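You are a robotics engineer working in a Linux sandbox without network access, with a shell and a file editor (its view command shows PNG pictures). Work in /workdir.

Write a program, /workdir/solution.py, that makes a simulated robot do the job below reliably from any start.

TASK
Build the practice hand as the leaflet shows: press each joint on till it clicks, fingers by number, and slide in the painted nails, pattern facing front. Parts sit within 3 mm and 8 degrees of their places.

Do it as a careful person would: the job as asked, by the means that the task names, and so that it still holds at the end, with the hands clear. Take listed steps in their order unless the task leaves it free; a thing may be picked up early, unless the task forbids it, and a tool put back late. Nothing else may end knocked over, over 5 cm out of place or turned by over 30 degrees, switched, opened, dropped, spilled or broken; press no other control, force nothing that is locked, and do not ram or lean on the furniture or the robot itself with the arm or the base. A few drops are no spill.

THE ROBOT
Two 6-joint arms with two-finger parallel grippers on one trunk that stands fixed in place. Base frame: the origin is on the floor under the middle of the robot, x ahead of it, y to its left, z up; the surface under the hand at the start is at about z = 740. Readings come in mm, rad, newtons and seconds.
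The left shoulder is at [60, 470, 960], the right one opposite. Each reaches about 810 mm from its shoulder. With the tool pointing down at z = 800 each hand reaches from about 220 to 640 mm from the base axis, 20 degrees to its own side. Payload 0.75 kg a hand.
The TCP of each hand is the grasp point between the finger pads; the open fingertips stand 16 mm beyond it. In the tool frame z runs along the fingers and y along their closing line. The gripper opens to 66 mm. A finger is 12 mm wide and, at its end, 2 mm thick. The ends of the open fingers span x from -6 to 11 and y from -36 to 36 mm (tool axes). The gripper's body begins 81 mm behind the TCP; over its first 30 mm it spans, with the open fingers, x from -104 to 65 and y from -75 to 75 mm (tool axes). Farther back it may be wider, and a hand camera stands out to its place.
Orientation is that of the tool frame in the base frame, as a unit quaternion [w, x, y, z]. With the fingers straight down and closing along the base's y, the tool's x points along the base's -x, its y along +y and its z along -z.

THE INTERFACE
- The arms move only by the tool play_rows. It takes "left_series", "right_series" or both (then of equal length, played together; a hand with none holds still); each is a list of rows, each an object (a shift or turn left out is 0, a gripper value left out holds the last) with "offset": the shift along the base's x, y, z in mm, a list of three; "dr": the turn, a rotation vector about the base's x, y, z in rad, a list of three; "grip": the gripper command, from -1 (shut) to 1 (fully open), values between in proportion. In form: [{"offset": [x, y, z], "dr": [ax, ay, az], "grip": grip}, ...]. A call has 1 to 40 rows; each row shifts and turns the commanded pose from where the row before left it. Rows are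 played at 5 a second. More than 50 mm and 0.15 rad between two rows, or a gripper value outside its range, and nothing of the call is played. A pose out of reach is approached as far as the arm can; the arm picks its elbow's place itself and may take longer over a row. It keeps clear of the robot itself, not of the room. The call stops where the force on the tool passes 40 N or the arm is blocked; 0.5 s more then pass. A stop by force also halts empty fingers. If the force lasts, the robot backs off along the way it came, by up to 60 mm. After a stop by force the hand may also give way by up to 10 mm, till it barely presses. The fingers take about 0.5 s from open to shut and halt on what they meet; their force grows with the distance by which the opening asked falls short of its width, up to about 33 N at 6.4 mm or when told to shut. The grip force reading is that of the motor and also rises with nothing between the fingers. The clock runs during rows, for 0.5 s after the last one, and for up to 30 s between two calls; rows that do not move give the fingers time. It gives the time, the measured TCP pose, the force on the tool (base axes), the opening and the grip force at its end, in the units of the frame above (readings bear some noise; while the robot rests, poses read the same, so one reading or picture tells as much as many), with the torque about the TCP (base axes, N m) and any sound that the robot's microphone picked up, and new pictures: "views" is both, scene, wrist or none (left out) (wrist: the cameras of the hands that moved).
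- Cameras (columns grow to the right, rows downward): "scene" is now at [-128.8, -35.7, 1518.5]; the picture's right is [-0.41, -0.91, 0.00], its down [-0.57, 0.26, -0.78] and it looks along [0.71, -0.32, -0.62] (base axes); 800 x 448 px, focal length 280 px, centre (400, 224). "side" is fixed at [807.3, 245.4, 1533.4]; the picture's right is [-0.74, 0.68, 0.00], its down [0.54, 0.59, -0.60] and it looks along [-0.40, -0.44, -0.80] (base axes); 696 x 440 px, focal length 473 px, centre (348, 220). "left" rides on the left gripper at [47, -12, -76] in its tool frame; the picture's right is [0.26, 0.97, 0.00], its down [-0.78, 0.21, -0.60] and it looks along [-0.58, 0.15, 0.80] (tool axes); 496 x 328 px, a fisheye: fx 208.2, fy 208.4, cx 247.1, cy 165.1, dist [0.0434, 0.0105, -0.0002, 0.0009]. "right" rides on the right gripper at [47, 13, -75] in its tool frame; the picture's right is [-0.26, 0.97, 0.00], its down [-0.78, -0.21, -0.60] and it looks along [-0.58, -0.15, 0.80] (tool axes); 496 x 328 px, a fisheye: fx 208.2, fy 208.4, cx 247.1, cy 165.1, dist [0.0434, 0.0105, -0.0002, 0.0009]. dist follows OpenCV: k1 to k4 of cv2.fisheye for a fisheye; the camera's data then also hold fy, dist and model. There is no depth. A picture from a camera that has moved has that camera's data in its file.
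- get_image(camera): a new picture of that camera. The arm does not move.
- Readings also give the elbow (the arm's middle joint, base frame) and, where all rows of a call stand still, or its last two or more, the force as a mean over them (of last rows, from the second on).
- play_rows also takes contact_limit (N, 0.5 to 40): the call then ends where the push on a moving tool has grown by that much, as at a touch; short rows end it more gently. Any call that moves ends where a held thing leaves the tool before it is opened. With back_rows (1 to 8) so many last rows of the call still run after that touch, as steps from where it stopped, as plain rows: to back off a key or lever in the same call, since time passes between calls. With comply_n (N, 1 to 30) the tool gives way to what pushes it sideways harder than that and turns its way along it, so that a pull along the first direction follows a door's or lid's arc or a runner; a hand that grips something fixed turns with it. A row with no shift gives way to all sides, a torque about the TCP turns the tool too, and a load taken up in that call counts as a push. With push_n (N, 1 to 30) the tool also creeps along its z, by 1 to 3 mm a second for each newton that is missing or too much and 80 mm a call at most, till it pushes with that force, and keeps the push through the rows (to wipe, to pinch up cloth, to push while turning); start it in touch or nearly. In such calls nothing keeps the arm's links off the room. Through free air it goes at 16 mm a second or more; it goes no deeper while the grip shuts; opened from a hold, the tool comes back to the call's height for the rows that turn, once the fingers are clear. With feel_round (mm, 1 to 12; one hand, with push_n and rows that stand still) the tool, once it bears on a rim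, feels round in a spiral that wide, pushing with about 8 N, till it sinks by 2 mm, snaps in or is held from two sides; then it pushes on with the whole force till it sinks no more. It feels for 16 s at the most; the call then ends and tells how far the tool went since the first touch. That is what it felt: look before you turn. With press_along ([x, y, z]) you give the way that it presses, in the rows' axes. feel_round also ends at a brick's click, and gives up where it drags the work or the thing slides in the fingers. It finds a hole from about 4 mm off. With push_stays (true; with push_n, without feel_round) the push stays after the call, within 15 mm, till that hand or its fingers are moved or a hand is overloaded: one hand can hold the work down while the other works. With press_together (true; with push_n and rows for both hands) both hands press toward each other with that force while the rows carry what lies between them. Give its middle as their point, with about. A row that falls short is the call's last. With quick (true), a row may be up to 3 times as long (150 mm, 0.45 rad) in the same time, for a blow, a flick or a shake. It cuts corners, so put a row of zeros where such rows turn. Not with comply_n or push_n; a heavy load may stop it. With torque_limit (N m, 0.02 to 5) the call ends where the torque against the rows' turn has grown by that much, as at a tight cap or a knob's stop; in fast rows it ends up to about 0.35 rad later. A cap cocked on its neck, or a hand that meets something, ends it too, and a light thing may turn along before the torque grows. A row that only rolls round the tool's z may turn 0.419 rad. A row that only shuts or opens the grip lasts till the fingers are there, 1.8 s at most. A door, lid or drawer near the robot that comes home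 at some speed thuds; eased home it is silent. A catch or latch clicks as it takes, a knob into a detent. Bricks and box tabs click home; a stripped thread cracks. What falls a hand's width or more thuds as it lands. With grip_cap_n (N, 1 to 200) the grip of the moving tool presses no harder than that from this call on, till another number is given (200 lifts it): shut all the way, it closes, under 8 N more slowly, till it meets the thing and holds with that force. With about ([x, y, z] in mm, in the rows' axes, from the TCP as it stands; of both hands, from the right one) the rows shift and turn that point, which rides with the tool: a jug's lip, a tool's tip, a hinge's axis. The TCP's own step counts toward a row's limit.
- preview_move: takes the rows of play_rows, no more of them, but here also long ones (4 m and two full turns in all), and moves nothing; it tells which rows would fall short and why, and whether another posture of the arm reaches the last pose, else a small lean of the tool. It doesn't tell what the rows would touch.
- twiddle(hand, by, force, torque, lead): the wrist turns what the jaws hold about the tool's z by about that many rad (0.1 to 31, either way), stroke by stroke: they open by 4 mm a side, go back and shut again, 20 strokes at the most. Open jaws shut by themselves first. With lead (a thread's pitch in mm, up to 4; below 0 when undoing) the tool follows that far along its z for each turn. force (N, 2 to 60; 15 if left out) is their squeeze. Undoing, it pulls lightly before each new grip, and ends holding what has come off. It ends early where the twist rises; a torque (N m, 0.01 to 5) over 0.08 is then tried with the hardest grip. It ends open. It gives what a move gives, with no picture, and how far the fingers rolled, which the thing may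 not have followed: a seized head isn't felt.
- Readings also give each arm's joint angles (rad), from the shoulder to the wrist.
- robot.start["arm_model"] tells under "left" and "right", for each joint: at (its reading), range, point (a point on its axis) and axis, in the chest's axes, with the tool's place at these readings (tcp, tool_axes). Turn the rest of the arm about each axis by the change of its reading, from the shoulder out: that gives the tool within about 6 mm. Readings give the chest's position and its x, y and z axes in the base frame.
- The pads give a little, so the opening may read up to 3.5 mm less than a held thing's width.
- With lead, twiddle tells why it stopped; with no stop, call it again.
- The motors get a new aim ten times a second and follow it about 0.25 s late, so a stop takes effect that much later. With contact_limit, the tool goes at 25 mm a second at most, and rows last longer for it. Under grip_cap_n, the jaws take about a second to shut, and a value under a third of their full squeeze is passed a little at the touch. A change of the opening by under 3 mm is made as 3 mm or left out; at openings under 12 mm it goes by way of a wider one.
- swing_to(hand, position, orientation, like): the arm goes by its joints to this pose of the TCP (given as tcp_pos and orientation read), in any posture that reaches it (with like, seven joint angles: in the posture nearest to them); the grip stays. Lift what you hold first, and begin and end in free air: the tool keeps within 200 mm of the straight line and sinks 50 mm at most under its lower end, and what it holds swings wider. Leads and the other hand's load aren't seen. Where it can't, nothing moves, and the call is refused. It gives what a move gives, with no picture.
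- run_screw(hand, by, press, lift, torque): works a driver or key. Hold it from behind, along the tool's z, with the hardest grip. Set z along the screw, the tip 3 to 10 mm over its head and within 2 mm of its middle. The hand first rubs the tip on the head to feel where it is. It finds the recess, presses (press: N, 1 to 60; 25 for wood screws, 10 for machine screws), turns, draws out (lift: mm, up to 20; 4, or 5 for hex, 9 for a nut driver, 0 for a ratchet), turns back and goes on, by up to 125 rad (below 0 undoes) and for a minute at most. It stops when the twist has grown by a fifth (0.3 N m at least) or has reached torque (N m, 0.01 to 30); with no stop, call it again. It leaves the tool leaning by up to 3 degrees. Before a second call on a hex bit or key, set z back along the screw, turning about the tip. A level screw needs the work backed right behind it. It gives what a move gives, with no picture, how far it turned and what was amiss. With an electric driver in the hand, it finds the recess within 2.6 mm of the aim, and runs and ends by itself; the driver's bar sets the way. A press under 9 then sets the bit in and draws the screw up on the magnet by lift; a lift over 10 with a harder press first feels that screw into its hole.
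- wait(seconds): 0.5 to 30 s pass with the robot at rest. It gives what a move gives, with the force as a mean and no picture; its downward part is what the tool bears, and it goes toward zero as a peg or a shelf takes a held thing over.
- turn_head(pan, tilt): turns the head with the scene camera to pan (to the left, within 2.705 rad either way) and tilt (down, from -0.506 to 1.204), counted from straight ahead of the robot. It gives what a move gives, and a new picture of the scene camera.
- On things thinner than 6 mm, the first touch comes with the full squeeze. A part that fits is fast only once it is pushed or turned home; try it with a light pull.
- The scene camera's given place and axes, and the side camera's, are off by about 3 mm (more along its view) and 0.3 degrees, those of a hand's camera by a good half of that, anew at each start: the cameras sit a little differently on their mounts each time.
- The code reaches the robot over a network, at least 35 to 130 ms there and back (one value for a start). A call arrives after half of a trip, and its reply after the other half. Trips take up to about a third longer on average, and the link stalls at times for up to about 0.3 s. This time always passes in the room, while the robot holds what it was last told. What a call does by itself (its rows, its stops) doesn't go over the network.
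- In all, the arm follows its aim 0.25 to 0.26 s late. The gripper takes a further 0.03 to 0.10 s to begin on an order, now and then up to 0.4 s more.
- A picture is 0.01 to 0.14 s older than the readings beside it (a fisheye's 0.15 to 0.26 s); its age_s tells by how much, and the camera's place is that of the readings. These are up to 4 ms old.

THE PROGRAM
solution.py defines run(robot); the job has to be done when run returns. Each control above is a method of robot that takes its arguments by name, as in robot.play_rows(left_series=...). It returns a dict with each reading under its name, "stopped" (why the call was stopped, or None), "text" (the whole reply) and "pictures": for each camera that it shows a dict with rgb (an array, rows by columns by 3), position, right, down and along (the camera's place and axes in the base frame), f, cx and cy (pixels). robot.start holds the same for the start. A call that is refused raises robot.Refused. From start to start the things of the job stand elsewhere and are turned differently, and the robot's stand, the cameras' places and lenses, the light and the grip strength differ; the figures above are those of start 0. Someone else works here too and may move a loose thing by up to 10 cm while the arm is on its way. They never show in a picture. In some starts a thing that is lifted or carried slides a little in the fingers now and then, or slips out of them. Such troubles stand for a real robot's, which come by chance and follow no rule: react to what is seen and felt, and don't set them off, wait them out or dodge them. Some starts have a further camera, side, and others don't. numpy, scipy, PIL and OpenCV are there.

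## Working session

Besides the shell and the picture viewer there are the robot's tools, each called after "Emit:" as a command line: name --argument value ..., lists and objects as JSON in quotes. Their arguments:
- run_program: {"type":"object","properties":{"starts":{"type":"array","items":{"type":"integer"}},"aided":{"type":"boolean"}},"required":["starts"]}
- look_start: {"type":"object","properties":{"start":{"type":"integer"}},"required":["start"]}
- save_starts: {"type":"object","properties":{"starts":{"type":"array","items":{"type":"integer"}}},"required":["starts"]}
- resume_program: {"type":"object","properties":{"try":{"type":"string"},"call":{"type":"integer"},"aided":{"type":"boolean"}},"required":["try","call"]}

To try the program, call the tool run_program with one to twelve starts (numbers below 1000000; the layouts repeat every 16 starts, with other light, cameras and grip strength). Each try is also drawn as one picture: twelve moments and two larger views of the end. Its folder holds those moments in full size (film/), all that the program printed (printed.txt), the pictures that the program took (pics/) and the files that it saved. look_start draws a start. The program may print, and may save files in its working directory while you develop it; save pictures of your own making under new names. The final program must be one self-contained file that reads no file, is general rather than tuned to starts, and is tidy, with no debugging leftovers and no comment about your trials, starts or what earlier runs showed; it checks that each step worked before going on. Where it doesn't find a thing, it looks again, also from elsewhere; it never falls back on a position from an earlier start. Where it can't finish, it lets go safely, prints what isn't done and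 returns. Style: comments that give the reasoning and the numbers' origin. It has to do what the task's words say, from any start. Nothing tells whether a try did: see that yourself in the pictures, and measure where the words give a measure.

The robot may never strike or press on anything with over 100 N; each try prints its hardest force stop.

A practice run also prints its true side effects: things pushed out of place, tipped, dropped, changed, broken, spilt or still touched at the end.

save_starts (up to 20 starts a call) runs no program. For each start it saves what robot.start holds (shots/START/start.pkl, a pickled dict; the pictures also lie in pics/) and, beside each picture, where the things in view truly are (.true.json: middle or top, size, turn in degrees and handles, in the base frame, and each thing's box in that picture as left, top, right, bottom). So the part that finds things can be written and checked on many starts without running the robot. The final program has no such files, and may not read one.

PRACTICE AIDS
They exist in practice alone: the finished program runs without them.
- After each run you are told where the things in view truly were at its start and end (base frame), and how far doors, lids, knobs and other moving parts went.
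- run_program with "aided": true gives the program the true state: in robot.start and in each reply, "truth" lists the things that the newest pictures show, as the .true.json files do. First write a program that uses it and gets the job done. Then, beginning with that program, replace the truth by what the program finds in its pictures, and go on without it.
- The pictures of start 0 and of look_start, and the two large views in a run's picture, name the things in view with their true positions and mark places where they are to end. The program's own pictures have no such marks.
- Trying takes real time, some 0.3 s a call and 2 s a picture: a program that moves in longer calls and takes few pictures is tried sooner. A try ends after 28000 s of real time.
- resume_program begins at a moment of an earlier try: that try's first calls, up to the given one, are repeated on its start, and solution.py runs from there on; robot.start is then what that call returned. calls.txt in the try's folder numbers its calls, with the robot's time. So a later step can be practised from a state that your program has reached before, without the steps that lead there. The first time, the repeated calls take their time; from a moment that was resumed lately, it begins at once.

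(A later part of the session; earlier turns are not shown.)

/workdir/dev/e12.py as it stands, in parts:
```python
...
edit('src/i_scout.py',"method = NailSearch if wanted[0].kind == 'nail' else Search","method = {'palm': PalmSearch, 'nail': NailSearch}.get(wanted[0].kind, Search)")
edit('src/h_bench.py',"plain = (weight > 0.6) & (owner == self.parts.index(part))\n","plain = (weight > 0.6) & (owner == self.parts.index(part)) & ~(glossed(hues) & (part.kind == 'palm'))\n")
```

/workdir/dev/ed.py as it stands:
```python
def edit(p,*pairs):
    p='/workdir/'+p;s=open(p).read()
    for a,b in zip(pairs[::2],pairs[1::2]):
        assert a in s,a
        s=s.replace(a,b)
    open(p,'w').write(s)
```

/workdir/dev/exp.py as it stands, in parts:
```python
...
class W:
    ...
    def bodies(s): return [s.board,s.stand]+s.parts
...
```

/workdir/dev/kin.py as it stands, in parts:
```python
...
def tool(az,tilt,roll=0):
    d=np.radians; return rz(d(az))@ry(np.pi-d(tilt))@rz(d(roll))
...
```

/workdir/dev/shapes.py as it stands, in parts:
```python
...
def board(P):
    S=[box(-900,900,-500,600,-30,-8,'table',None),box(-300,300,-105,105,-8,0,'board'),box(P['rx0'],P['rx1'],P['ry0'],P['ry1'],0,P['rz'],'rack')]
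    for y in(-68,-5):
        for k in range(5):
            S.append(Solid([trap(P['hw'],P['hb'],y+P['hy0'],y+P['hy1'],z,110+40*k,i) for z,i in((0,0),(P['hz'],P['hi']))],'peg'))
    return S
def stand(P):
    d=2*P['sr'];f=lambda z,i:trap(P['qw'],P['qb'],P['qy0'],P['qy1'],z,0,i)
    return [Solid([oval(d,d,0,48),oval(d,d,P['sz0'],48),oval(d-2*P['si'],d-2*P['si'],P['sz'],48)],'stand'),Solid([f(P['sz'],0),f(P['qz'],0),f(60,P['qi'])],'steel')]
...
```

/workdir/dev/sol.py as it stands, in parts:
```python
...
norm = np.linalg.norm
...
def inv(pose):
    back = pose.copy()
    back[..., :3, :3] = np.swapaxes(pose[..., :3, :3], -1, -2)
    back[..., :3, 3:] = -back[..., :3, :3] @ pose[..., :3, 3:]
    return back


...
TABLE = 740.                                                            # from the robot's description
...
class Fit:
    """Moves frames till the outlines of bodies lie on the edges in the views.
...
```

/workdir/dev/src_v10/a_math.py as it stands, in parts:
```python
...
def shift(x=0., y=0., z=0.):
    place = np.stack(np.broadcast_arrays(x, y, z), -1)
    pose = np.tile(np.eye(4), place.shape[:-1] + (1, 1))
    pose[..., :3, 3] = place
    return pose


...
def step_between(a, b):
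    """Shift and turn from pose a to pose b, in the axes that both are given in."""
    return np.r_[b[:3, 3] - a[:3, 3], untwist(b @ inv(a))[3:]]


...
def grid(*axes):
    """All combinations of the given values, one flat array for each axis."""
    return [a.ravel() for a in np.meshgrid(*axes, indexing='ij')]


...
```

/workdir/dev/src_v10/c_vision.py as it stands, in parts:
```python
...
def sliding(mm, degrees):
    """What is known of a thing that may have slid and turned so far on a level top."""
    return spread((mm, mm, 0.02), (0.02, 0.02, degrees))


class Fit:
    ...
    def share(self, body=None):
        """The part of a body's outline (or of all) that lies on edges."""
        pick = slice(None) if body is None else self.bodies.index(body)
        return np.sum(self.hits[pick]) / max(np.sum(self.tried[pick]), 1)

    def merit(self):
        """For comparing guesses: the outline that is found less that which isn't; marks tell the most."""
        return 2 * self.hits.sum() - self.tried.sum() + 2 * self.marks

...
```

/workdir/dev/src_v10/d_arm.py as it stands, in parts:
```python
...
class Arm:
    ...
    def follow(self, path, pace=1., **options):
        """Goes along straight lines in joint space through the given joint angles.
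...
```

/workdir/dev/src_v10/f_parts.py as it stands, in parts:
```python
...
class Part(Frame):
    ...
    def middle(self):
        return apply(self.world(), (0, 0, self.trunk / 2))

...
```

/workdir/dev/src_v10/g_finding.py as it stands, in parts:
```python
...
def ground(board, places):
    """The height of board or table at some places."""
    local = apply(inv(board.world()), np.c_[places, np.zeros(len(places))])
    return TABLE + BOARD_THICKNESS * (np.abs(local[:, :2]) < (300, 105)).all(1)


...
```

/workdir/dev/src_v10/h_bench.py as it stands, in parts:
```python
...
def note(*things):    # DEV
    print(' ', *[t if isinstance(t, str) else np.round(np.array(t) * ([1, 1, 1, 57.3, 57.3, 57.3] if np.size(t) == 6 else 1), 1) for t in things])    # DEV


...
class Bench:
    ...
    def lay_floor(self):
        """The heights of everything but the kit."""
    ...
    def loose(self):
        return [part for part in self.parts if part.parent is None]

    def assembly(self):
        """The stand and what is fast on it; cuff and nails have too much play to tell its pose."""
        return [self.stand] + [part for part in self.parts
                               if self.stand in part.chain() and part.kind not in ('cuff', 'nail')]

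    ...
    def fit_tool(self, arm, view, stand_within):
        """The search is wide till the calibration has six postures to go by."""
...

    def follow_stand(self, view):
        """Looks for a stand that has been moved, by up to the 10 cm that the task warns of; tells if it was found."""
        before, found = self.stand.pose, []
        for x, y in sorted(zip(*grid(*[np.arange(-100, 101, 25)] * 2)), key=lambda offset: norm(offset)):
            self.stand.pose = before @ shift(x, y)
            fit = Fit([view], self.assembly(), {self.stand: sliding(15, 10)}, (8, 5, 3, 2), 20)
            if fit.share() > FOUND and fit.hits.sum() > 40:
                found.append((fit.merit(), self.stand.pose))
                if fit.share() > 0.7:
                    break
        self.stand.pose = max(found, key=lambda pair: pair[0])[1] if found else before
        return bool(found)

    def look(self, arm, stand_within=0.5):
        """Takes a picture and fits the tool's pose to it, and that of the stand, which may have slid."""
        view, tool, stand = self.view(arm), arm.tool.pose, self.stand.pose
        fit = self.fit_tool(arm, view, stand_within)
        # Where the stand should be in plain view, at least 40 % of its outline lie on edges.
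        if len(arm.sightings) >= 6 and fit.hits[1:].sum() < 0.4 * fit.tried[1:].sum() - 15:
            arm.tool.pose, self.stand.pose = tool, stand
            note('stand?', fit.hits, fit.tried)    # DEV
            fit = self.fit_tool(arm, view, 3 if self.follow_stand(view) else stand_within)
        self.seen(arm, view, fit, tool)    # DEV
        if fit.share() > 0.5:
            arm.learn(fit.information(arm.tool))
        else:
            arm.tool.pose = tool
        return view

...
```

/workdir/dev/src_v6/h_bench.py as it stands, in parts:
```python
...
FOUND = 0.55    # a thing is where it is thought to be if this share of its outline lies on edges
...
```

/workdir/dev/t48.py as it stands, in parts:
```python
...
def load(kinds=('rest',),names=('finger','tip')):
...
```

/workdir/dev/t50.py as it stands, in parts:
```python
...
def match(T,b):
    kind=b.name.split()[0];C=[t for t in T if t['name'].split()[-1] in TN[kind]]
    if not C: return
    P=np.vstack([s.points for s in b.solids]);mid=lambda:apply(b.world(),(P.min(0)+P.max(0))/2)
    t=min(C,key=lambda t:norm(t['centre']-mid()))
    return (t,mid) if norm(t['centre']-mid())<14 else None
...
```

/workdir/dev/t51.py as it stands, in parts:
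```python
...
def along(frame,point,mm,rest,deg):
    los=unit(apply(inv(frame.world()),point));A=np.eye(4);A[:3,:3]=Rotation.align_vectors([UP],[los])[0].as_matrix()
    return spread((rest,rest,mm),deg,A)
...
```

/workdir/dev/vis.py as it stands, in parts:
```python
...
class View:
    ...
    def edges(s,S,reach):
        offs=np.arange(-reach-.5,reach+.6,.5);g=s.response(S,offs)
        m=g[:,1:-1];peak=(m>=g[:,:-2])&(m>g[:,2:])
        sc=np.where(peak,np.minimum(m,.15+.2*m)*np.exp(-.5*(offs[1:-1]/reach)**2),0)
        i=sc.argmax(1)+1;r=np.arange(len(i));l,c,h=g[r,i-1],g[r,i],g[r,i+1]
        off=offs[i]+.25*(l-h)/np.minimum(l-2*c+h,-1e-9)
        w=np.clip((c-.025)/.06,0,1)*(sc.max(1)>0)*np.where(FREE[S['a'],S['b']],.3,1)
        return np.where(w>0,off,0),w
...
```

```bash
cd /workdir; cat dev/t138.py; cat > dev/t139.py <<'E'
import sys,pickle,numpy as np
run=sys.argv[1];calls=[int(a) for a in sys.argv[2:]]
f=open('/workdir/runs/%s/calls.pkl'%run,'rb')
while True:
    try: n,k,kw,r=pickle.load(f)
    except EOFError: break
    if n in calls and r.get('truth'):
        print('call',n)
        for t in r['truth']:
            print('  ',{a:(np.round(b,1).tolist() if isinstance(b,(list,tuple,float)) and a!='handles' else b) for a,b in t.items() if a not in('box','boxes','size','handles')})
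E
python dev/t139.py 069_start217 322 329 381 | cut -c1-200
```

```text
from off import *
import sys
run=sys.argv[1];last={}
for n,k,kw,r in stream(run+'/calls.pkl'):
    for t in r.get('truth') or []:
        if any(x in t['name'] for x in sys.argv[2:]):
            s=(t['centre'],t['yaw'],t['tilt'])
            if last.get(t['name'])!=s: print(n,t['name'],s)
            last[t['name']]=s
call 322
   {'name': 'wrist cuff', 'centre': [543.0, -48.0, 777.0], 'yaw': -90.0, 'tilt': 0, 'foot_top_z': [766.0, 788.0]}
   {'name': 'painted nail', 'centre': [605.0, -238.0, 769.0], 'yaw': -90.0, 'tilt': 0, 'foot_top_z': [750.0, 788.0]}
   {'name': 'painted nail', 'centre': [605.0, -318.0, 769.0], 'yaw': -90.0, 'tilt': 0, 'foot_top_z': [750.0, 788.0]}
   {'name': 'painted nail', 'centre': [605.0, -198.0, 769.0], 'yaw': -90.0, 'tilt': 0, 'foot_top_z': [750.0, 788.0]}
   {'name': 'painted nail', 'centre': [605.0, -158.0, 769.0], 'yaw': -90.0, 'tilt': 0, 'foot_top_z': [750.0, 788.0]}
   {'name': 'painted nail', 'centre': [605.0, -278.0, 769.0], 'yaw': -90.0, 'tilt': 0, 'foot_top_z': [750.0, 788.0]}
   {'name': 'practice palm', 'centre': [544.0, -32.0, 835.0], 'yaw': -91.0, 'tilt': 0, 'foot_top_z': [788.0, 882.0]}
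   {'name': 'practice thumb', 'centre': [545.0, 25.0, 859.0], 'yaw': -91.0, 'tilt': 0, 'foot_top_z': [840.0, 877.0]}
   {'name': 'practice fingertip', 'centre': [583.0, 41.0, 757.0], 'yaw': 43.0, 'tilt': 91, 'foot_top_z': [748.0, 766.0]}
   {'name': 'practice finger', 'centre': [493.0, -242.0, 757.0], 'yaw': -15.0, 'tilt': 91, 'foot_top_z': [745.0, 769.0]}
   {'name': 'practice fingertip', 'centre': [559.0, -176.0, 757.0], 'yaw': -170.0, 'tilt': 91, 'foot_top_z': [748.0, 766.0]}
   {'name': 'practice finger', 'centre': [475.0, -318.0, 779.0], 'yaw': -90.0, 'tilt': 0, 'foot_top_z': [748.0, 810.0]}
   {'name': 'practice fingertip', 'centre': [559.0, -257.0, 757.0], 'yaw': -144.0, 'tilt': 90, 'foot_top_z': [748.0, 765.0]}
   {'name': 'practice finger', 'centre': [475.0, -198.0, 776.0], 'yaw': -90.0, 'tilt': 0, 'foot_top_z': [748.0, 805.0]}
   {'name': 'practice fingertip', 'centre': [504.0, -388.0, 749.0], 'yaw': 74.0, 'tilt': 90, 'foot_top_z': [738.0, 761.0]}
   {'name': 'practice finger', 'centre': [475.0, -238.0, 770.0], 'yaw': -92.0, 'tilt': 0, 'foot_top_z': [748.0, 792.0]}
call 329
   {'name': 'wrist cuff', 'centre': [533.0, -51.0, 777.0], 'yaw': -92.0, 'tilt': 0, 'foot_top_z': [766.0, 788.0]}
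   {'name': 'painted nail', 'centre': [587.0, -243.0, 769.0], 'yaw': -92.0, 'tilt': 6, 'foot_top_z': [750.0, 788.0]}
   {'name': 'painted nail', 'centre': [584.0, -323.0, 769.0], 'yaw': -92.0, 'tilt': 6, 'foot_top_z': [750.0, 788.0]}
   {'name': 'painted nail', 'centre': [588.0, -203.0, 769.0], 'yaw': -92.0, 'tilt': 6, 'foot_top_z': [750.0, 788.0]}
   {'name': 'painted nail', 'centre': [590.0, -163.0, 769.0], 'yaw': -92.0, 'tilt': 6, 'foot_top_z': [750.0, 788.0]}
   {'name': 'painted nail', 'centre': [586.0, -283.0, 769.0], 'yaw': -92.0, 'tilt': 6, 'foot_top_z': [750.0, 788.0]}
   {'name': 'practice palm', 'centre': [534.0, -35.0, 835.0], 'yaw': -93.0, 'tilt': 0, 'foot_top_z': [788.0, 882.0]}
   {'name': 'practice thumb', 'centre': [537.0, 22.0, 859.0], 'yaw': -93.0, 'tilt': 0, 'foot_top_z': [840.0, 877.0]}
   {'name': 'practice fingertip', 'centre': [576.0, 36.0, 757.0], 'yaw': 41.0, 'tilt': 91, 'foot_top_z': [748.0, 766.0]}
   {'name': 'practice finger', 'centre': [487.0, -246.0, 778.0], 'yaw': 31.0, 'tilt': 90, 'foot_top_z': [765.0, 790.0]}
   {'name': 'practice fingertip', 'centre': [545.0, -180.0, 757.0], 'yaw': -171.0, 'tilt': 91, 'foot_top_z': [748.0, 766.0]}
   {'name': 'practice finger', 'centre': [456.0, -319.0, 779.0], 'yaw': -91.0, 'tilt': 0, 'foot_top_z': [748.0, 810.0]}
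   {'name': 'practice fingertip', 'centre': [544.0, -260.0, 757.0], 'yaw': -146.0, 'tilt': 90, 'foot_top_z': [748.0, 765.0]}
   {'name': 'practice finger', 'centre': [460.0, -199.0, 776.0], 'yaw': -92.0, 'tilt': 0, 'foot_top_z': [748.0, 805.0]}
   {'name': 'practice fingertip', 'centre': [504.0, -388.0, 749.0], 'yaw': 74.0, 'tilt': 90, 'foot_top_z': [738.0, 761.0]}
   {'name': 'practice finger', 'centre': [458.0, -239.0, 770.0], 'yaw': -93.0, 'tilt': 0, 'foot_top_z': [748.0, 792.0]}
call 381
   {'name': 'wrist cuff', 'centre': [533.0, -51.0, 777.0], 'yaw': -91.0, 'tilt': 0, 'foot_top_z': [766.0, 788.0]}
   {'name': 'painted nail', 'centre': [587.0, -243.0, 769.0], 'yaw': -92.0, 'tilt': 6, 'foot_top_z': [750.0, 788.0]}
   {'name': 'painted nail', 'centre': [584.0, -323.0, 769.0], 'yaw': -92.0, 'tilt': 6, 'foot_top_z': [750.0, 788.0]}
   {'name': 'painted nail', 'centre': [588.0, -203.0, 769.0], 'yaw': -92.0, 'tilt': 6, 'foot_top_z': [750.0, 788.0]}
   {'name': 'painted nail', 'centre': [590.0, -163.0, 769.0], 'yaw': -92.0, 'tilt': 6, 'foot_top_z': [750.0, 788.0]}
   {'name': 'painted nail', 'centre': [586.0, -283.0, 769.0], 'yaw': -92.0, 'tilt': 6, 'foot_top_z': [750.0, 788.0]}
   {'name': 'practice palm', 'centre': [534.0, -35.0, 835.0], 'yaw': -93.0, 'tilt': 0, 'foot_top_z': [788.0, 882.0]}
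   {'name': 'practice thumb', 'centre': [536.0, 22.0, 859.0], 'yaw': -93.0, 'tilt': 0, 'foot_top_z': [840.0, 877.0]}
   {'name': 'practice fingertip', 'centre': [576.0, 36.0, 757.0], 'yaw': 41.0, 'tilt': 91, 'foot_top_z': [748.0, 766.0]}
   {'name': 'practice finger', 'centre': [535.0, -13.0, 900.0], 'yaw': -95.0, 'tilt': 0, 'foot_top_z': [873.0, 926.0]}
   {'name': 'practice fingertip', 'centre': [545.0, -180.0, 757.0], 'yaw': -171.0, 'tilt': 91, 'foot_top_z': [748.0, 766.0]}
   {'name': 'practice finger', 'centre': [456.0, -319.0, 779.0], 'yaw': -91.0, 'tilt': 0, 'foot_top_z': [748.0, 810.0]}
   {'name': 'practice fingertip', 'centre': [544.0, -260.0, 757.0], 'yaw': -146.0, 'tilt': 90, 'foot_top_z': [748.0, 765.0]}
   {'name': 'practice finger', 'centre': [460.0, -199.0, 776.0], 'yaw': -92.0, 'tilt': 0, 'foot_top_z': [748.0, 805.0]}
   {'name': 'practice fingertip', 'centre': [504.0, -388.0, 749.0], 'yaw': 74.0, 'tilt': 90, 'foot_top_z': [738.0, 761.0]}
   {'name': 'practice finger', 'centre': [458.0, -239.0, 770.0], 'yaw': -93.0, 'tilt': 0, 'foot_top_z': [748.0, 792.0]}
```

```bash
cd /workdir; python dev/off.py 069_start217 322 329 381 -t look >/dev/null 2>&1; ls -la v/a.png
```

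```text
-rw-r--r-- 1 agent agent 1406631 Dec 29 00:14 v/a.png
```

```bash
cd /workdir; grep -l "stand?" runs/*/notes.txt | wc -l; grep -h "stand?" runs/0[4-6]*/notes.txt | wc -l; cat > dev/t140.py <<'E'
import re,glob,numpy as np
rows=[]
for f in sorted(glob.glob('/workdir/runs/0[5-6]*/notes.txt')):
    if '069_start217' in f: continue
    for l in open(f):
        m=re.match(r'\[(\d+)\]\s+look (.) board (\d+)/(\d+)',l)
        if m and int(m[1])>60: rows.append((f.split('/')[-2],int(m[1]),int(m[3]),int(m[4]),l))
H=np.array([r[2] for r in rows]);T=np.array([r[3] for r in rows])
print(len(rows))
for a,b in ((.4,10),(.4,15),(.5,15),(.5,20),(.45,12)):
    print(a,b,(H<a*T-b).sum())
for r in rows:
    if r[2]<.45*r[3]-12: print(r[0],r[4].strip()[:150])
E
python dev/t140.py | head -70
```

```text
4
5
10259
0.4 10 6
0.4 15 1
0.5 15 12
0.5 20 10
0.45 12 10
050_start21 [845]    look r board 45/142 [-1.3 -2.  -0.8 -0.2  0.1  0.5] stand [-9.1  4.1 -3. ]
050_start21 [853]    look r board 66/191 stand 36/36 palm 19/19 tip 16/18 tip 18/18 finger3 1/9 finger5 10/13 [ 1.  -2.7 -1.5 -0.1  0.2 -0.3] stand [-7.8  4.9 -4.
050_start21 [855]    look r board 53/148 [ 1.9  0.5  0.8  0.1 -0.6 -0.2] stand [-7.8  4.9 -4.1]
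050_start21 [857]    look r board 34/112 [-0.3 -1.8  0.9 -0.1 -0.5 -0.1] stand [-7.8  4.9 -4.1]
050_start21 [859]    look r board 31/112 [-0.2 -1.2  0.9 -0.1 -0.5 -0. ] stand [-7.8  4.9 -4.1]
050_start21 [861]    look r board 32/106 [-0.1 -1.5  0.3 -0.4 -0.3 -0.2] stand [-7.8  4.9 -4.1]
050_start21 [863]    look r board 36/113 [-0.2 -1.7  0.9 -0.1 -0.5 -0.1] stand [-7.8  4.9 -4.1]
050_start21 [969]    look r board 74/201 stand 54/54 palm 17/18 tip 21/24 finger5 22/24 [ 0.4 -0.4 -1.4  0.1 -0.2  0.2] stand [-15.    2.   -6.3]
050_start21 [1009]    look r board 64/200 stand 43/45 palm 10/13 tip 11/11 tip 13/13 tip 12/12 tip 7/7 finger5 13/13 tip 6/8 [ 2.4 -2.5 -1.5  0.1 -0.   0.4] stand
050_start21 [1032]    look r board 73/204 stand 85/91 palm 17/47 tip 7/11 finger5 25/32 [ 0.6 -2.6  0.3 -0.5 -0.4 -0.2] stand [-11.8   4.8  -8.3]
```

```bash
cd /workdir; grep -n "def board_shapes" -A48 src/b_shapes.py; grep -n "def ground" -A14 src/*.py; grep -n "def holder_under" -A10 src/*.py
```

```text
156:def board_shapes():
157-    """The table, the board, the rack and the holders; x runs to the right and y to the back."""
158-    holders = [Solid([dovetail(7.8, 3.9, 5.1, z, x, y) for z in (2.5, 6.1)], 'white', ends=(False, True))
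159-               for x, y, _ in HOLDERS]
160-    holders.append(block(-178.4, -162.4, 40, 50, 0, 10, 'white', drawn=False))    # the palm's
161-    return [block(-900, 900, -500, 600, -30, -BOARD_THICKNESS, 'table', drawn=False),
162-            block(-299.1, 299.1, -104.8, 104.3, -BOARD_THICKNESS, 0, 'board'),
163-            block(93.2, 287, 53.1, 73, 0, 11.6, 'white')] + holders
164-
165-
166-def stand_shapes():
167-    return [Solid([oval(d, d, z, count=48) for d, z in ((114.5, 0), (114.5, 15.1), (109.6, 17))], 'black'),
168-            Solid([dovetail(23.2, 12, 10.5, z, inset=inset) for z, inset in ((17, 0), (58, 0), (60, 1.5))], 'steel')]
169-
170-
171-def cuff_shapes():
172-    rings = [oval(57.1 - inset, 41.3 - inset, z, 2.24, count=36)
173-             for z, inset in ((0, 1.8), (1.8, 0), (20, 0), (21.7, 1.8))]
174-    return [Solid(rings, 'green'), Mark(dovetail(*CUFF_HOLE, 21.7), UP, 'hole', 'green'),
175-            Mark(dovetail(*CUFF_HOLE, 0)[::-1], -UP, 'hole', 'green')]
176-
177-
178-def label(x, y, z, radius, n, bend=1e4):
179-    """The numbered dot on a front that curves back with the radius bend."""
180-    angle = np.arange(20) * np.pi / 10
181-    round_by = radius * np.cos(angle) / bend
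182-    points = np.c_[x + bend * np.sin(round_by), y + bend * (1 - np.cos(round_by)), z + radius * np.sin(angle)]
183-    return Mark(points, np.c_[np.sin(round_by), -np.cos(round_by), 0 * angle], COLOUR[n] if n > 1 else 'white', 'skin')
184-
185-
186-def palm_shapes():
187-    rings = [oval(*ring, count=32) for ring in (
188-        (54, 36.9, 0, 2), (56.2, 37.3, 11.4, 2), (91, 31.6, 41.3, 3.6), (100.6, 27, 62.4, 4.4),
189-        (102.6, 25.2, 81.7, 4.4), (99.7, 21.4, 85.1, 4.4))]
190-    ball = [oval(32.1, 29.4, 21.8, x=-33.9), oval(21.6, 20.5, 38.4, x=-67), oval(20.7, 19.8, 52.1, x=-73.2)]
191-    return ([Solid(rings[1:], 'skin', ends=(False, True)), Solid(rings[:2], 'skin', ends=(True, False)),
192-             Solid(ball, 'skin', ends=(False, True)), label(-62.2, -13.6, 38.2, 5.9, 1)]
193-            + [peg(x, z) for x, _, z in PALM_SEAT.values()]
194-            + [label(PALM_SEAT[n][0], -13.8, 74.6, 5.9, n) for n in (2, 3, 4, 5)])
195-
196-
197-def socket():
198-    return Mark(dovetail(11.3, 7, 7.6, 0)[::-1], -UP, 'hole', 'skin')
199-
200-
201-def finger_shapes(n):
202-    length = FINGER_LENGTH[n]
203-    return [Solid([oval(18.5, 17.8, 0, 2.15), oval(17.7, 16.6, length, 2.15)], 'skin'), peg(0, length), socket(),
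204-            label(0, -9.3, 0.55 * length, 6, n, bend=9.4)]
src/g_finding.py:68:def ground(board, places):
src/g_finding.py-69-    """The height of board or table at some places."""
src/g_finding.py-70-    local = apply(inv(board.world()), np.c_[places, np.zeros(len(places))])
src/g_finding.py-71-    return TABLE + BOARD_THICKNESS * (np.abs(local[:, :2]) < (300, 105)).all(1)
src/g_finding.py-72-
src/g_finding.py-73-
src/g_finding.py-74-def clutter(sights, board, parts):
src/g_finding.py-75-    """The height of what else stands on the table, for the cells of a relief.
src/g_finding.py-76-
src/g_finding.py-77-    A column rises till some sight looks through it at something with about the table's hue.
src/g_finding.py-78-    """
src/g_finding.py-79-    places = Relief.places().reshape(Relief.SIZE + (2,))[2::5, 2::5]
src/g_finding.py-80-    size, places = places.shape[:2], places.reshape(-1, 2)
src/g_finding.py-81-    plain = []
src/g_finding.py-82-    for sight in sights:
src/g_finding.py:114:def holder_under(board, place):
src/g_finding.py-115-    """The pose of the keyed holder that is at a place, if there is one."""
src/g_finding.py-116-    return next((pose for pose in board.world() @ shift(*np.transpose(HOLDERS)) if norm(pose[:3, 3] - place) < 5), None)
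src/g_finding.py-117-
src/g_finding.py-118-
src/g_finding.py-119-def fit_guess(views, part, pose, prior, reaches=(6, 4, 3, 2), search=0):
src/g_finding.py-120-    """Fits a part from a guess. The camera of a kept sight may be a millimetre off, which mustn't count against it."""
src/g_finding.py-121-    part.pose = pose
src/g_finding.py-122-    cameras = {view.frame: view.frame.pose for view in views if isinstance(view, Sight)}
src/g_finding.py-123-    fit = Fit(views, [part], {part: prior, **dict.fromkeys(cameras, spread(0.7, 0.01))}, reaches, search)
src/g_finding.py-124-    for camera, was in cameras.items():
```

```bash
cd /workdir; cp -r src dev/src_v10b; python - <<'E'
import sys; sys.path.insert(0,'dev')
from ed import edit
edit('src/h_bench.py','''    def follow_stand(self, view):
        """Looks for a stand that has been moved, by up to the 10 cm that the task warns of; tells if it was found."""
        before, found = self.stand.pose, []
        for x, y in sorted(zip(*grid(*[np.arange(-100, 101, 25)] * 2)), key=lambda offset: norm(offset)):
            self.stand.pose = before @ shift(x, y)
            fit = Fit([view], self.assembly(), {self.stand: sliding(15, 10)}, (8, 5, 3, 2), 20)
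            if fit.share() > FOUND and fit.hits.sum() > 40:
                found.append((fit.merit(), self.stand.pose))
                if fit.share() > 0.7:
                    break
        self.stand.pose = max(found, key=lambda pair: pair[0])[1] if found else before
        return bool(found)
''','''    def follow(self, view, bodies):
        """Looks for a thing that has been moved, by up to the 10 cm that the task warns of; tells if it was found."""
        thing, before, found = bodies[0], bodies[0].pose, []
        for x, y in sorted(zip(*grid(*[np.arange(-100, 101, 25)] * 2)), key=lambda offset: norm(offset)):
            thing.pose = before @ shift(x, y)
            fit = Fit([view], bodies, {thing: sliding(15, 10)}, (8, 5, 3, 2), 20)
            if fit.share() > FOUND and fit.hits.sum() > 40:
                found.append((fit.merit(), thing.pose))
                if fit.share() > 0.75:
                    break
        thing.pose = max(found, key=lambda pair: pair[0])[1] if found else before
        return bool(found)

    def follow_board(self, view):
        """The board lies loose on the table, and what rests on it goes along."""
        before = self.board.pose
        riders = [part for part in self.loose() if ground(self.board, part.middle()[None, :2])[0] > TABLE]
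        if self.follow(view, [self.board]):
            for part in riders:
                part.pose = self.board.pose @ inv(before) @ part.pose
            self.lay_floor()
            note('BOARD', step_between(before, self.board.pose))    # DEV
''','''        # Where the stand should be in plain view, at least 40 % of its outline lie on edges.
        if len(arm.sightings) >= 6 and fit.hits[1:].sum() < 0.4 * fit.tried[1:].sum() - 15:
            arm.tool.pose, self.stand.pose = tool, stand
            note('stand?', fit.hits, fit.tried)    # DEV
            fit = self.fit_tool(arm, view, 3 if self.follow_stand(view) else stand_within)
''','''        # Where they should be in plain view, at least 50 % of the board's outline and 40 % of the stand's lie on edges.
        if len(arm.sightings) >= 6 and fit.hits[0] < 0.5 * fit.tried[0] - 12:
            arm.tool.pose, self.stand.pose = tool, stand
            note('board?', fit.hits, fit.tried)    # DEV
            self.follow_board(view)
            fit = self.fit_tool(arm, view, 3)
        if len(arm.sightings) >= 6 and fit.hits[1:].sum() < 0.4 * fit.tried[1:].sum() - 15:
            arm.tool.pose, self.stand.pose = tool, stand
            note('stand?', fit.hits, fit.tried)    # DEV
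            fit = self.fit_tool(arm, view, 3 if self.follow(view, self.assembly()) else stand_within)
''')
E
sed -i 's/for a,b in ((.4,10)/for a,b in ((.5,12),(.55,12),(.4,10)/; s/r\[2\]<.45\*r\[3\]-12/r[2]<.5*r[3]-12 and "050_start21" not in r[0]/' dev/t140.py; python dev/t140.py; grep -n "^FOUND" src/*.py; python dev/build.py; grep "=====" runs/069_start217/notes.txt | head -20; cat solution.py
```

```text
10259
0.5 12 12
0.55 12 14
0.4 10 6
0.4 15 1
0.5 15 12
0.5 20 10
0.45 12 10
src/g_finding.py:5:FOUND = 0.55    # a thing is where it is thought to be if this share of its outline lies on edges
[44] ===== cuff t=136
[99] ===== palm t=240
[160] ===== finger 1 t=350
[190] ===== finger 1 t=422
[255] ===== finger 2 t=557
[268] ===== finger 2 t=583
[278] ===== finger 2 t=607
[378] ===== finger 3 t=821
[383] ===== finger 3 t=832
[438] ===== finger 4 t=943
[476] ===== finger 5 t=1011
[481] ===== finger 5 t=1028
[567] ===== tip 1 t=1208
[613] ===== tip 1 t=1309
[636] ===== tip 1 t=1364
[718] ===== tip 1 t=1519
[802] ===== tip 1 t=1696
[891] ===== tip 5 t=1880
[933] ===== tip 2 t=1955
[997] ===== tip 2 t=2082
import sys; sys.path.insert(0,'/workdir/dev')
from rig import go,dropping_any,keep_sights
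import numpy as np
def run(robot):
    seed=int(abs(np.sum(robot.start['pictures']['scene']['rgb'].astype(int))))
    rng=np.random.default_rng(seed+1)
    a,b=rng.choice(5,2,replace=False)+1
    keep_sights();dropping_any({'finger %d'%a:1,'finger %d'%b:1,'tip':2,'nail %d'%(rng.integers(5)+1):1},seed)
    go(robot,most=9)
```

```bash
cd /workdir; for r in 212 216; do echo == $r; n=$(grep -n "DROPPED nail" runs/069_start$r/notes.txt | head -1 | cut -d: -f1); tail -n +$n runs/069_start$r/notes.txt | grep -v "   look\|^\[[0-9]*\] to \| bear \| seat " | cut -c1-170 | head -75; done
```

```text
== 212
[1269] DROPPED nail 5 u=0.82 [ 545.5  -99.  1007.8]
[1269] TROUBLE dropped on purpose
[1271] ===== nail 5 t=2525
[1285]    spot [ 562. -196.] nail 5 185 1.00
[1285] found nail 5 [ 561.7 -197.5  749.7] lying
[1293] examine 4.0 0.34 0.19 0.51 0.53
[1293] nail 5 [ 561.6 -196.9  749.9] right 16.9 az40 t25H [-0.  14.7 33.5]
[1295]    locate nail 5 52/52 [ 0.   0.  -0.2 -0.3 -0.2  0.7]
[1301] reached [ 1.  -0.1  4.4 -0.3  0.5  0.3] [-4.5 -3.1  2. ]
[1307] TEXT ['stopped in row 1 (right hand): the force on the tool passed its limit at 40 N (the readings are from after the stop); the commanded pose is now the measured
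[1307] TROUBLE the right hand was stopped: stopped in row 1 (right hand): the force on the tool passed its limit at 40 N (the readings are from after the stop); the comma
[1309] ===== nail 5 t=2608
[1309] nail 5 [ 561.8 -196.8  750. ] right 18.4 az39 t25H [-0.  14.7 33.5]
[1312]    locate nail 5 51/52 [-3.9  0.  -4.3  1.7 11.3  0.6]
[1318] reached [ 0.9  0.3  4.   1.  -0.6 -0.3] [1.1 1.  2.2]
[1324] gripped 0.0 [-4.  -1.4  4.1]
[1325] TROUBLE the jaws missed the nail 5
[1327] ===== nail 5 t=2640
[1342]    spot [ 572. -176.] nail 5 220 1.00
[1342] found nail 5 [ 571.5 -176.   749.2] lying
[1350] examine 4.0 0.19 0.34 0.51 0.48
[1350] nail 5 [ 571.2 -175.8  749.9] right 13.5 az88 t25H [-0.  14.7 33.5]
[1352]    locate nail 5 54/54 [ 0.2  0.1 -0.3 -1.5 -0.1  1.3]
[1358] reached [-0.9 -0.1  3.   0.6 -1.2  0.3] [4.2 1.7 0.2]
[1364] gripped 10.1 [-1.7 -1.2  3.3]
[1366]    locate nail 5 25/47 FAILED [-0.2  0.5 -1.1  0.8  0.5  0.1]
[1366]    locate nail 5 58/58 [-0.1  2.  -6.1  2.   0.5  0.6] [56, -16, 5, 50, 46, 39, -3]
[1366] in hand [ 4.9  0.1  1.7 -0.3  1.2 -0.7]
[1369] TROUBLE there is no place to watch from
[1371] ===== nail 5 t=2740
[1374] TROUBLE there is no place to watch from
[1376] ===== nail 5 t=2747
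[1379] TROUBLE there is no place to watch from
[1381] ===== nail 5 t=2754
[1383]    locate nail 5 56/58 [-0.1 -0.   0.   0.7 -0.2  0.2]
[1386] put [ 0.1  0.3 -0.4 -0.9  0.6 -0.6] [-3.5 -4.5  3.4] at [390.  -60.  740.9] az106 t23H lying
[1388] nail 5 [390.  -60.  740.9] right 13.4 az105 t25H [-0.  14.7 33.5]
[1390]    locate nail 5 47/47 [ 0.3  0.  -3.1  0.5 -1.1 -0.4]
[1396] reached [-0.5  0.2  2.9  0.1  0.2 -0.3] [2.  0.3 1.6]
[1402] gripped 1.8 [-1.   0.1  3.5]
[1403] TROUBLE the jaws missed the nail 5
[1405] ===== nail 5 t=2800
[1421]    spot [392. -52.] nail 5 149 1.00
[1421] found nail 5 [391.2 -52.2 741. ] lying
[1430] examine 4.0 0.24 0.29 0.28 0.56
[1430] nail 5 [390.9 -51.9 740.9] right 15.1 az100 t25H [-0.  14.7 33.5]
[1432]    locate nail 5 52/52 [-0.1  0.   0.4  0.1  0.   0.3]
[1438] reached [ 0.6  0.6  3.3  1.2 -0.9  0.8] [0.8 0.6 1.9]
[1445] gripped 12.2 [-4.2 -3.9 11.5]
[1447]    locate nail 5 21/35 [ 0.1 -0.6  1.8 -0.3 -1.7  0.1]
[1447] in hand [-0.9 -0.9 -1.4 -0.8 -1.6  1.5]
[1450] TROUBLE there is no place to watch from
[1452] ===== nail 5 t=2916
[1466]    spot [ 668. -514.] nail 5 -68 0.20
[1466]    spot [ 738. -514.] nail 5 -80 0.21
[1466]    spot [ 616. -506.] nail 5 -6 0.33
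[1466]    spot [ 610. -468.] nail 5 -65 0.07
[1466]    spot [ 704. -502.] nail 5 -14 0.06
[1466]    spot [ 668. -468.] nail 5 -18 0.26
[1499]    spot [ 734. -514.] nail 5 -87 0.08
[1499]    spot [ 664. -514.] nail 5 -112 0.11
[1499]    spot [ 628. -502.] nail 5 -67 0.09
[1499]    spot [ 708. -488.] nail 5 -181 0.10
[1499]    spot [386. -52.] nail 5 236 0.96
[1499] found nail 5 [387.4 -52.  741. ] lying
[1508] examine 4.0 0.25 0.27 0.26 0.52
[1508] nail 5 [386.5 -52.1 740.8] right 13.6 az99 t25H [-0.  14.7 33.5]
[1510]    locate nail 5 52/52 [ 0.4 -0.   0.7  0.6 -0.4 -0.7]
[1516] reached [-1.1 -0.3  3.1  1.  -0.5  1. ] [0.6 0.8 1.4]
[1522] gripped 1.8 [-2.3 -2.   2.9]
[1523] TROUBLE the jaws missed the nail 5
[1525] ===== nail 5 t=3098
== 216
[1349] DROPPED nail 3 u=0.66 [ 537.   -62.7 1047.7]
[1349] TROUBLE dropped on purpose
[1351] ===== nail 3 t=2697
[1365]    spot [ 554. -118.] nail 3 171 1.00
[1365] found nail 3 [ 552.6 -117.   749. ] lying
[1373] examine 4.0 0.20 0.37 0.46 0.48
[1373] nail 3 [ 552.1 -116.7  749.7] right 29.5 az88 t32H [ 6.4 14.  19. ]
[1377]    locate nail 3 48/48 [-0.5  0.  -0.4 -0.7  0.4 -0.3]
[1383] reached [ 0.  -0.2  2.9  0.5 -0.3  0.4] [-8.6 -3.8  2.4]
[1389] gripped 37.6 [-2.2 -2.3  4.3]
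[1391]    locate nail 3 69/69 [ 0.2 -0.  -0.   0.5 -0.5  0.1]
[1391] in hand [ 0.8 -0.1 -0.3 -0.6 -0.7  0.2]
[1393]    locate nail 3 69/69 [-0.1 -0.2  0.1  0.5  0.2  0.1]
[1396] put [ 0.6  0.6  0.2  1.  -1.5 -0.2] [3.8 3.1 5.5] at [ 335.  -145.   740.9] az-163 t33H lying
[1398] nail 3 [ 335.  -145.   740.9] right 18.7 az105 t25H [-0.  14.7 33.5]
[1400]    locate nail 3 51/51 [ 0.7  0.  -2.  -0.5 -0.2 -0.3]
[1406] reached [-0.1 -0.4  3.1  0.3 -0.  -0.3] [0.2 1.  1.5]
[1412] gripped 1.6 [-0.8 -0.1  4.7]
[1413] TROUBLE the jaws missed the nail 3
[1415] ===== nail 3 t=2838
[1431]    spot [ 328. -138.] nail 3 147 1.00
[1431] found nail 3 [ 328.9 -138.   740.7] lying
[1440] examine 4.0 0.21 0.27 0.33 0.57
[1440] nail 3 [ 328.6 -137.5  740.8] right 20.7 az107 t25H [-0.  14.7 33.5]
[1442]    locate nail 3 51/51 [-0.2  0.   0.3  0.1 -0.2  0.3]
[1448] reached [ 0.4  0.1  3.1  0.2 -0.2  0.8] [-2.9 -2.5  2.2]
[1454] gripped 14.8 [-2.3 -3.2  6.3]
[1456]    locate nail 3 9/37 FAILED [ 0.5 -0.2 -0.1  0.3  3.7 -0.5]
[1456]    locate nail 3 29/30 [  0.6 -17.8   1.4  10.    0.8   0.2] [0, -12, 14, 3, -14, -27, -36, 20]
[1456] in hand [-13.1   1.   19.8   0.2   9.7  -0.8]
[1458]    locate nail 3 0/30 FAILED [0. 0. 0. 0. 0. 0.]
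[1458]    locate nail 3 0/0 FAILED [ -0.4  -5.7  27.5 -45.    0.1  -0.6] [-30, -12, -22, -29, -49, -69, -72, -32]
[1461] put [-0.3  0.8 -0.4 -0.  -0.  -0.4] [1.7 1.2 1.9] at [335.  -60.  740.9] az104 t15H lying
[1463] nail 3 [335.  -60.  740.9] right 19.2 az105 t25H [-0.  14.7 33.5]
[1465]    locate nail 3 0/52 FAILED [0. 0. 0. 0. 0. 0.]
[1465] TROUBLE the nail 3 is not where it was
[1467] ===== nail 3 t=2957
[1482]    spot [ 328. -138.] nail 3 150 1.00
[1482] found nail 3 [ 328.7 -137.9  740.9] lying
[1491] examine 4.0 0.19 0.25 0.33 0.54
[1491] nail 3 [ 328.4 -137.6  741. ] right 19.3 az107 t25H [-0.  14.7 33.5]
[1493]    locate nail 3 52/52 [ 0.2  0.   0.1 -0.1 -0.1  0.5]
[1499] reached [-0.1  0.5  3.5  0.4 -0.3  0.1] [-2.6 -2.6  2.5]
[1506] gripped 0.0 [-0.6 -1.2  3.4]
[1507] TROUBLE the jaws missed the nail 3
[1509] ===== nail 3 t=3054
[1525]    spot [ 342. -132.] nail 3 135 0.98
[1525] found nail 3 [ 341.7 -132.1  740.6] lying
[1534] examine 4.0 0.25 0.29 0.28 0.53
[1534] nail 3 [ 341.  -131.5  741. ] right 20.6 az113 t25H [-0.  14.7 33.5]
[1536]    locate nail 3 52/52 [ 0.3  0.  -0.1 -0.1 -0.2 -0.2]
[1542] reached [-0.1  0.2  4.   0.4 -0.1  0.5] [-3.5 -1.6  2.5]
[1549] gripped 14.4 [-2.9 -2.6  6.4]
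[1551]    locate nail 3 12/36 FAILED [ 0.3 -0.2  0.2  0.3  1.9 -0.3]
[1551]    locate nail 3 31/31 [  0.1 -14.8   0.4  -7.1   0.7   1. ] [24, 6, 17, 24, -4, -21, -33, 22]
[1551] in hand [-3.2  0.2 10.1 -0.6 -7.3 -1. ]
[1554] TROUBLE there is no place to watch from
[1556] ===== nail 3 t=3169
[1570]    spot [ 340. -132.] nail 3 31 1.00
[1570] found nail 3 [ 339.9 -132.2  741. ] lying
[1578] examine 4.0 0.29 0.32 0.51 0.27
[1578] nail 3 [ 341.7 -131.4  740.4] right 4.2 az-63 t10H [  0.  -15.3  29.3]
[1580]    locate nail 3 35/41 [-1.8  0.  -0.1  0.2  4.3 -0. ]
[1586] reached [ 0.6 -0.3  4.3 -0.1 -0.3 -0.8] [-3.9 -3.9  1. ]
[1593] gripped 10.8 [1.1 0.  8.1]
[1595]    locate nail 3 45/54 [ 0.1  0.4 -0.2  0.7  1.1  1.4]
[1595] in hand [ 0.3 -1.1  0.3 -1.5 -1.   0.9]
[1596] TEXT ['heard: thud', 'stopped in row 14 (right hand): the held thing left the tool; the commanded pose is now the measured one'] stopped in row 14 (right hand): th
[1596] TROUBLE the right hand was stopped: stopped in row 14 (right hand): the held thing left the tool; the commanded pose is now the measured one
[1598] ===== nail 3 t=3258
[1612]    spot [ 596. -172.] nail 3 196 0.98
[1612] found nail 3 [ 594.5 -170.7  760.6] lying
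[1618] examine 3.0 0.34 0.24 0.50 0.51
[1618] nail 3 [ 595.5 -170.1  761.5] right 11.0 az21 t18 [  4.1 -17.3  19. ]
[1620]    locate nail 3 55/55 [ 0.5 -0.1  0.3  0.3 -0.2  0.8]
```

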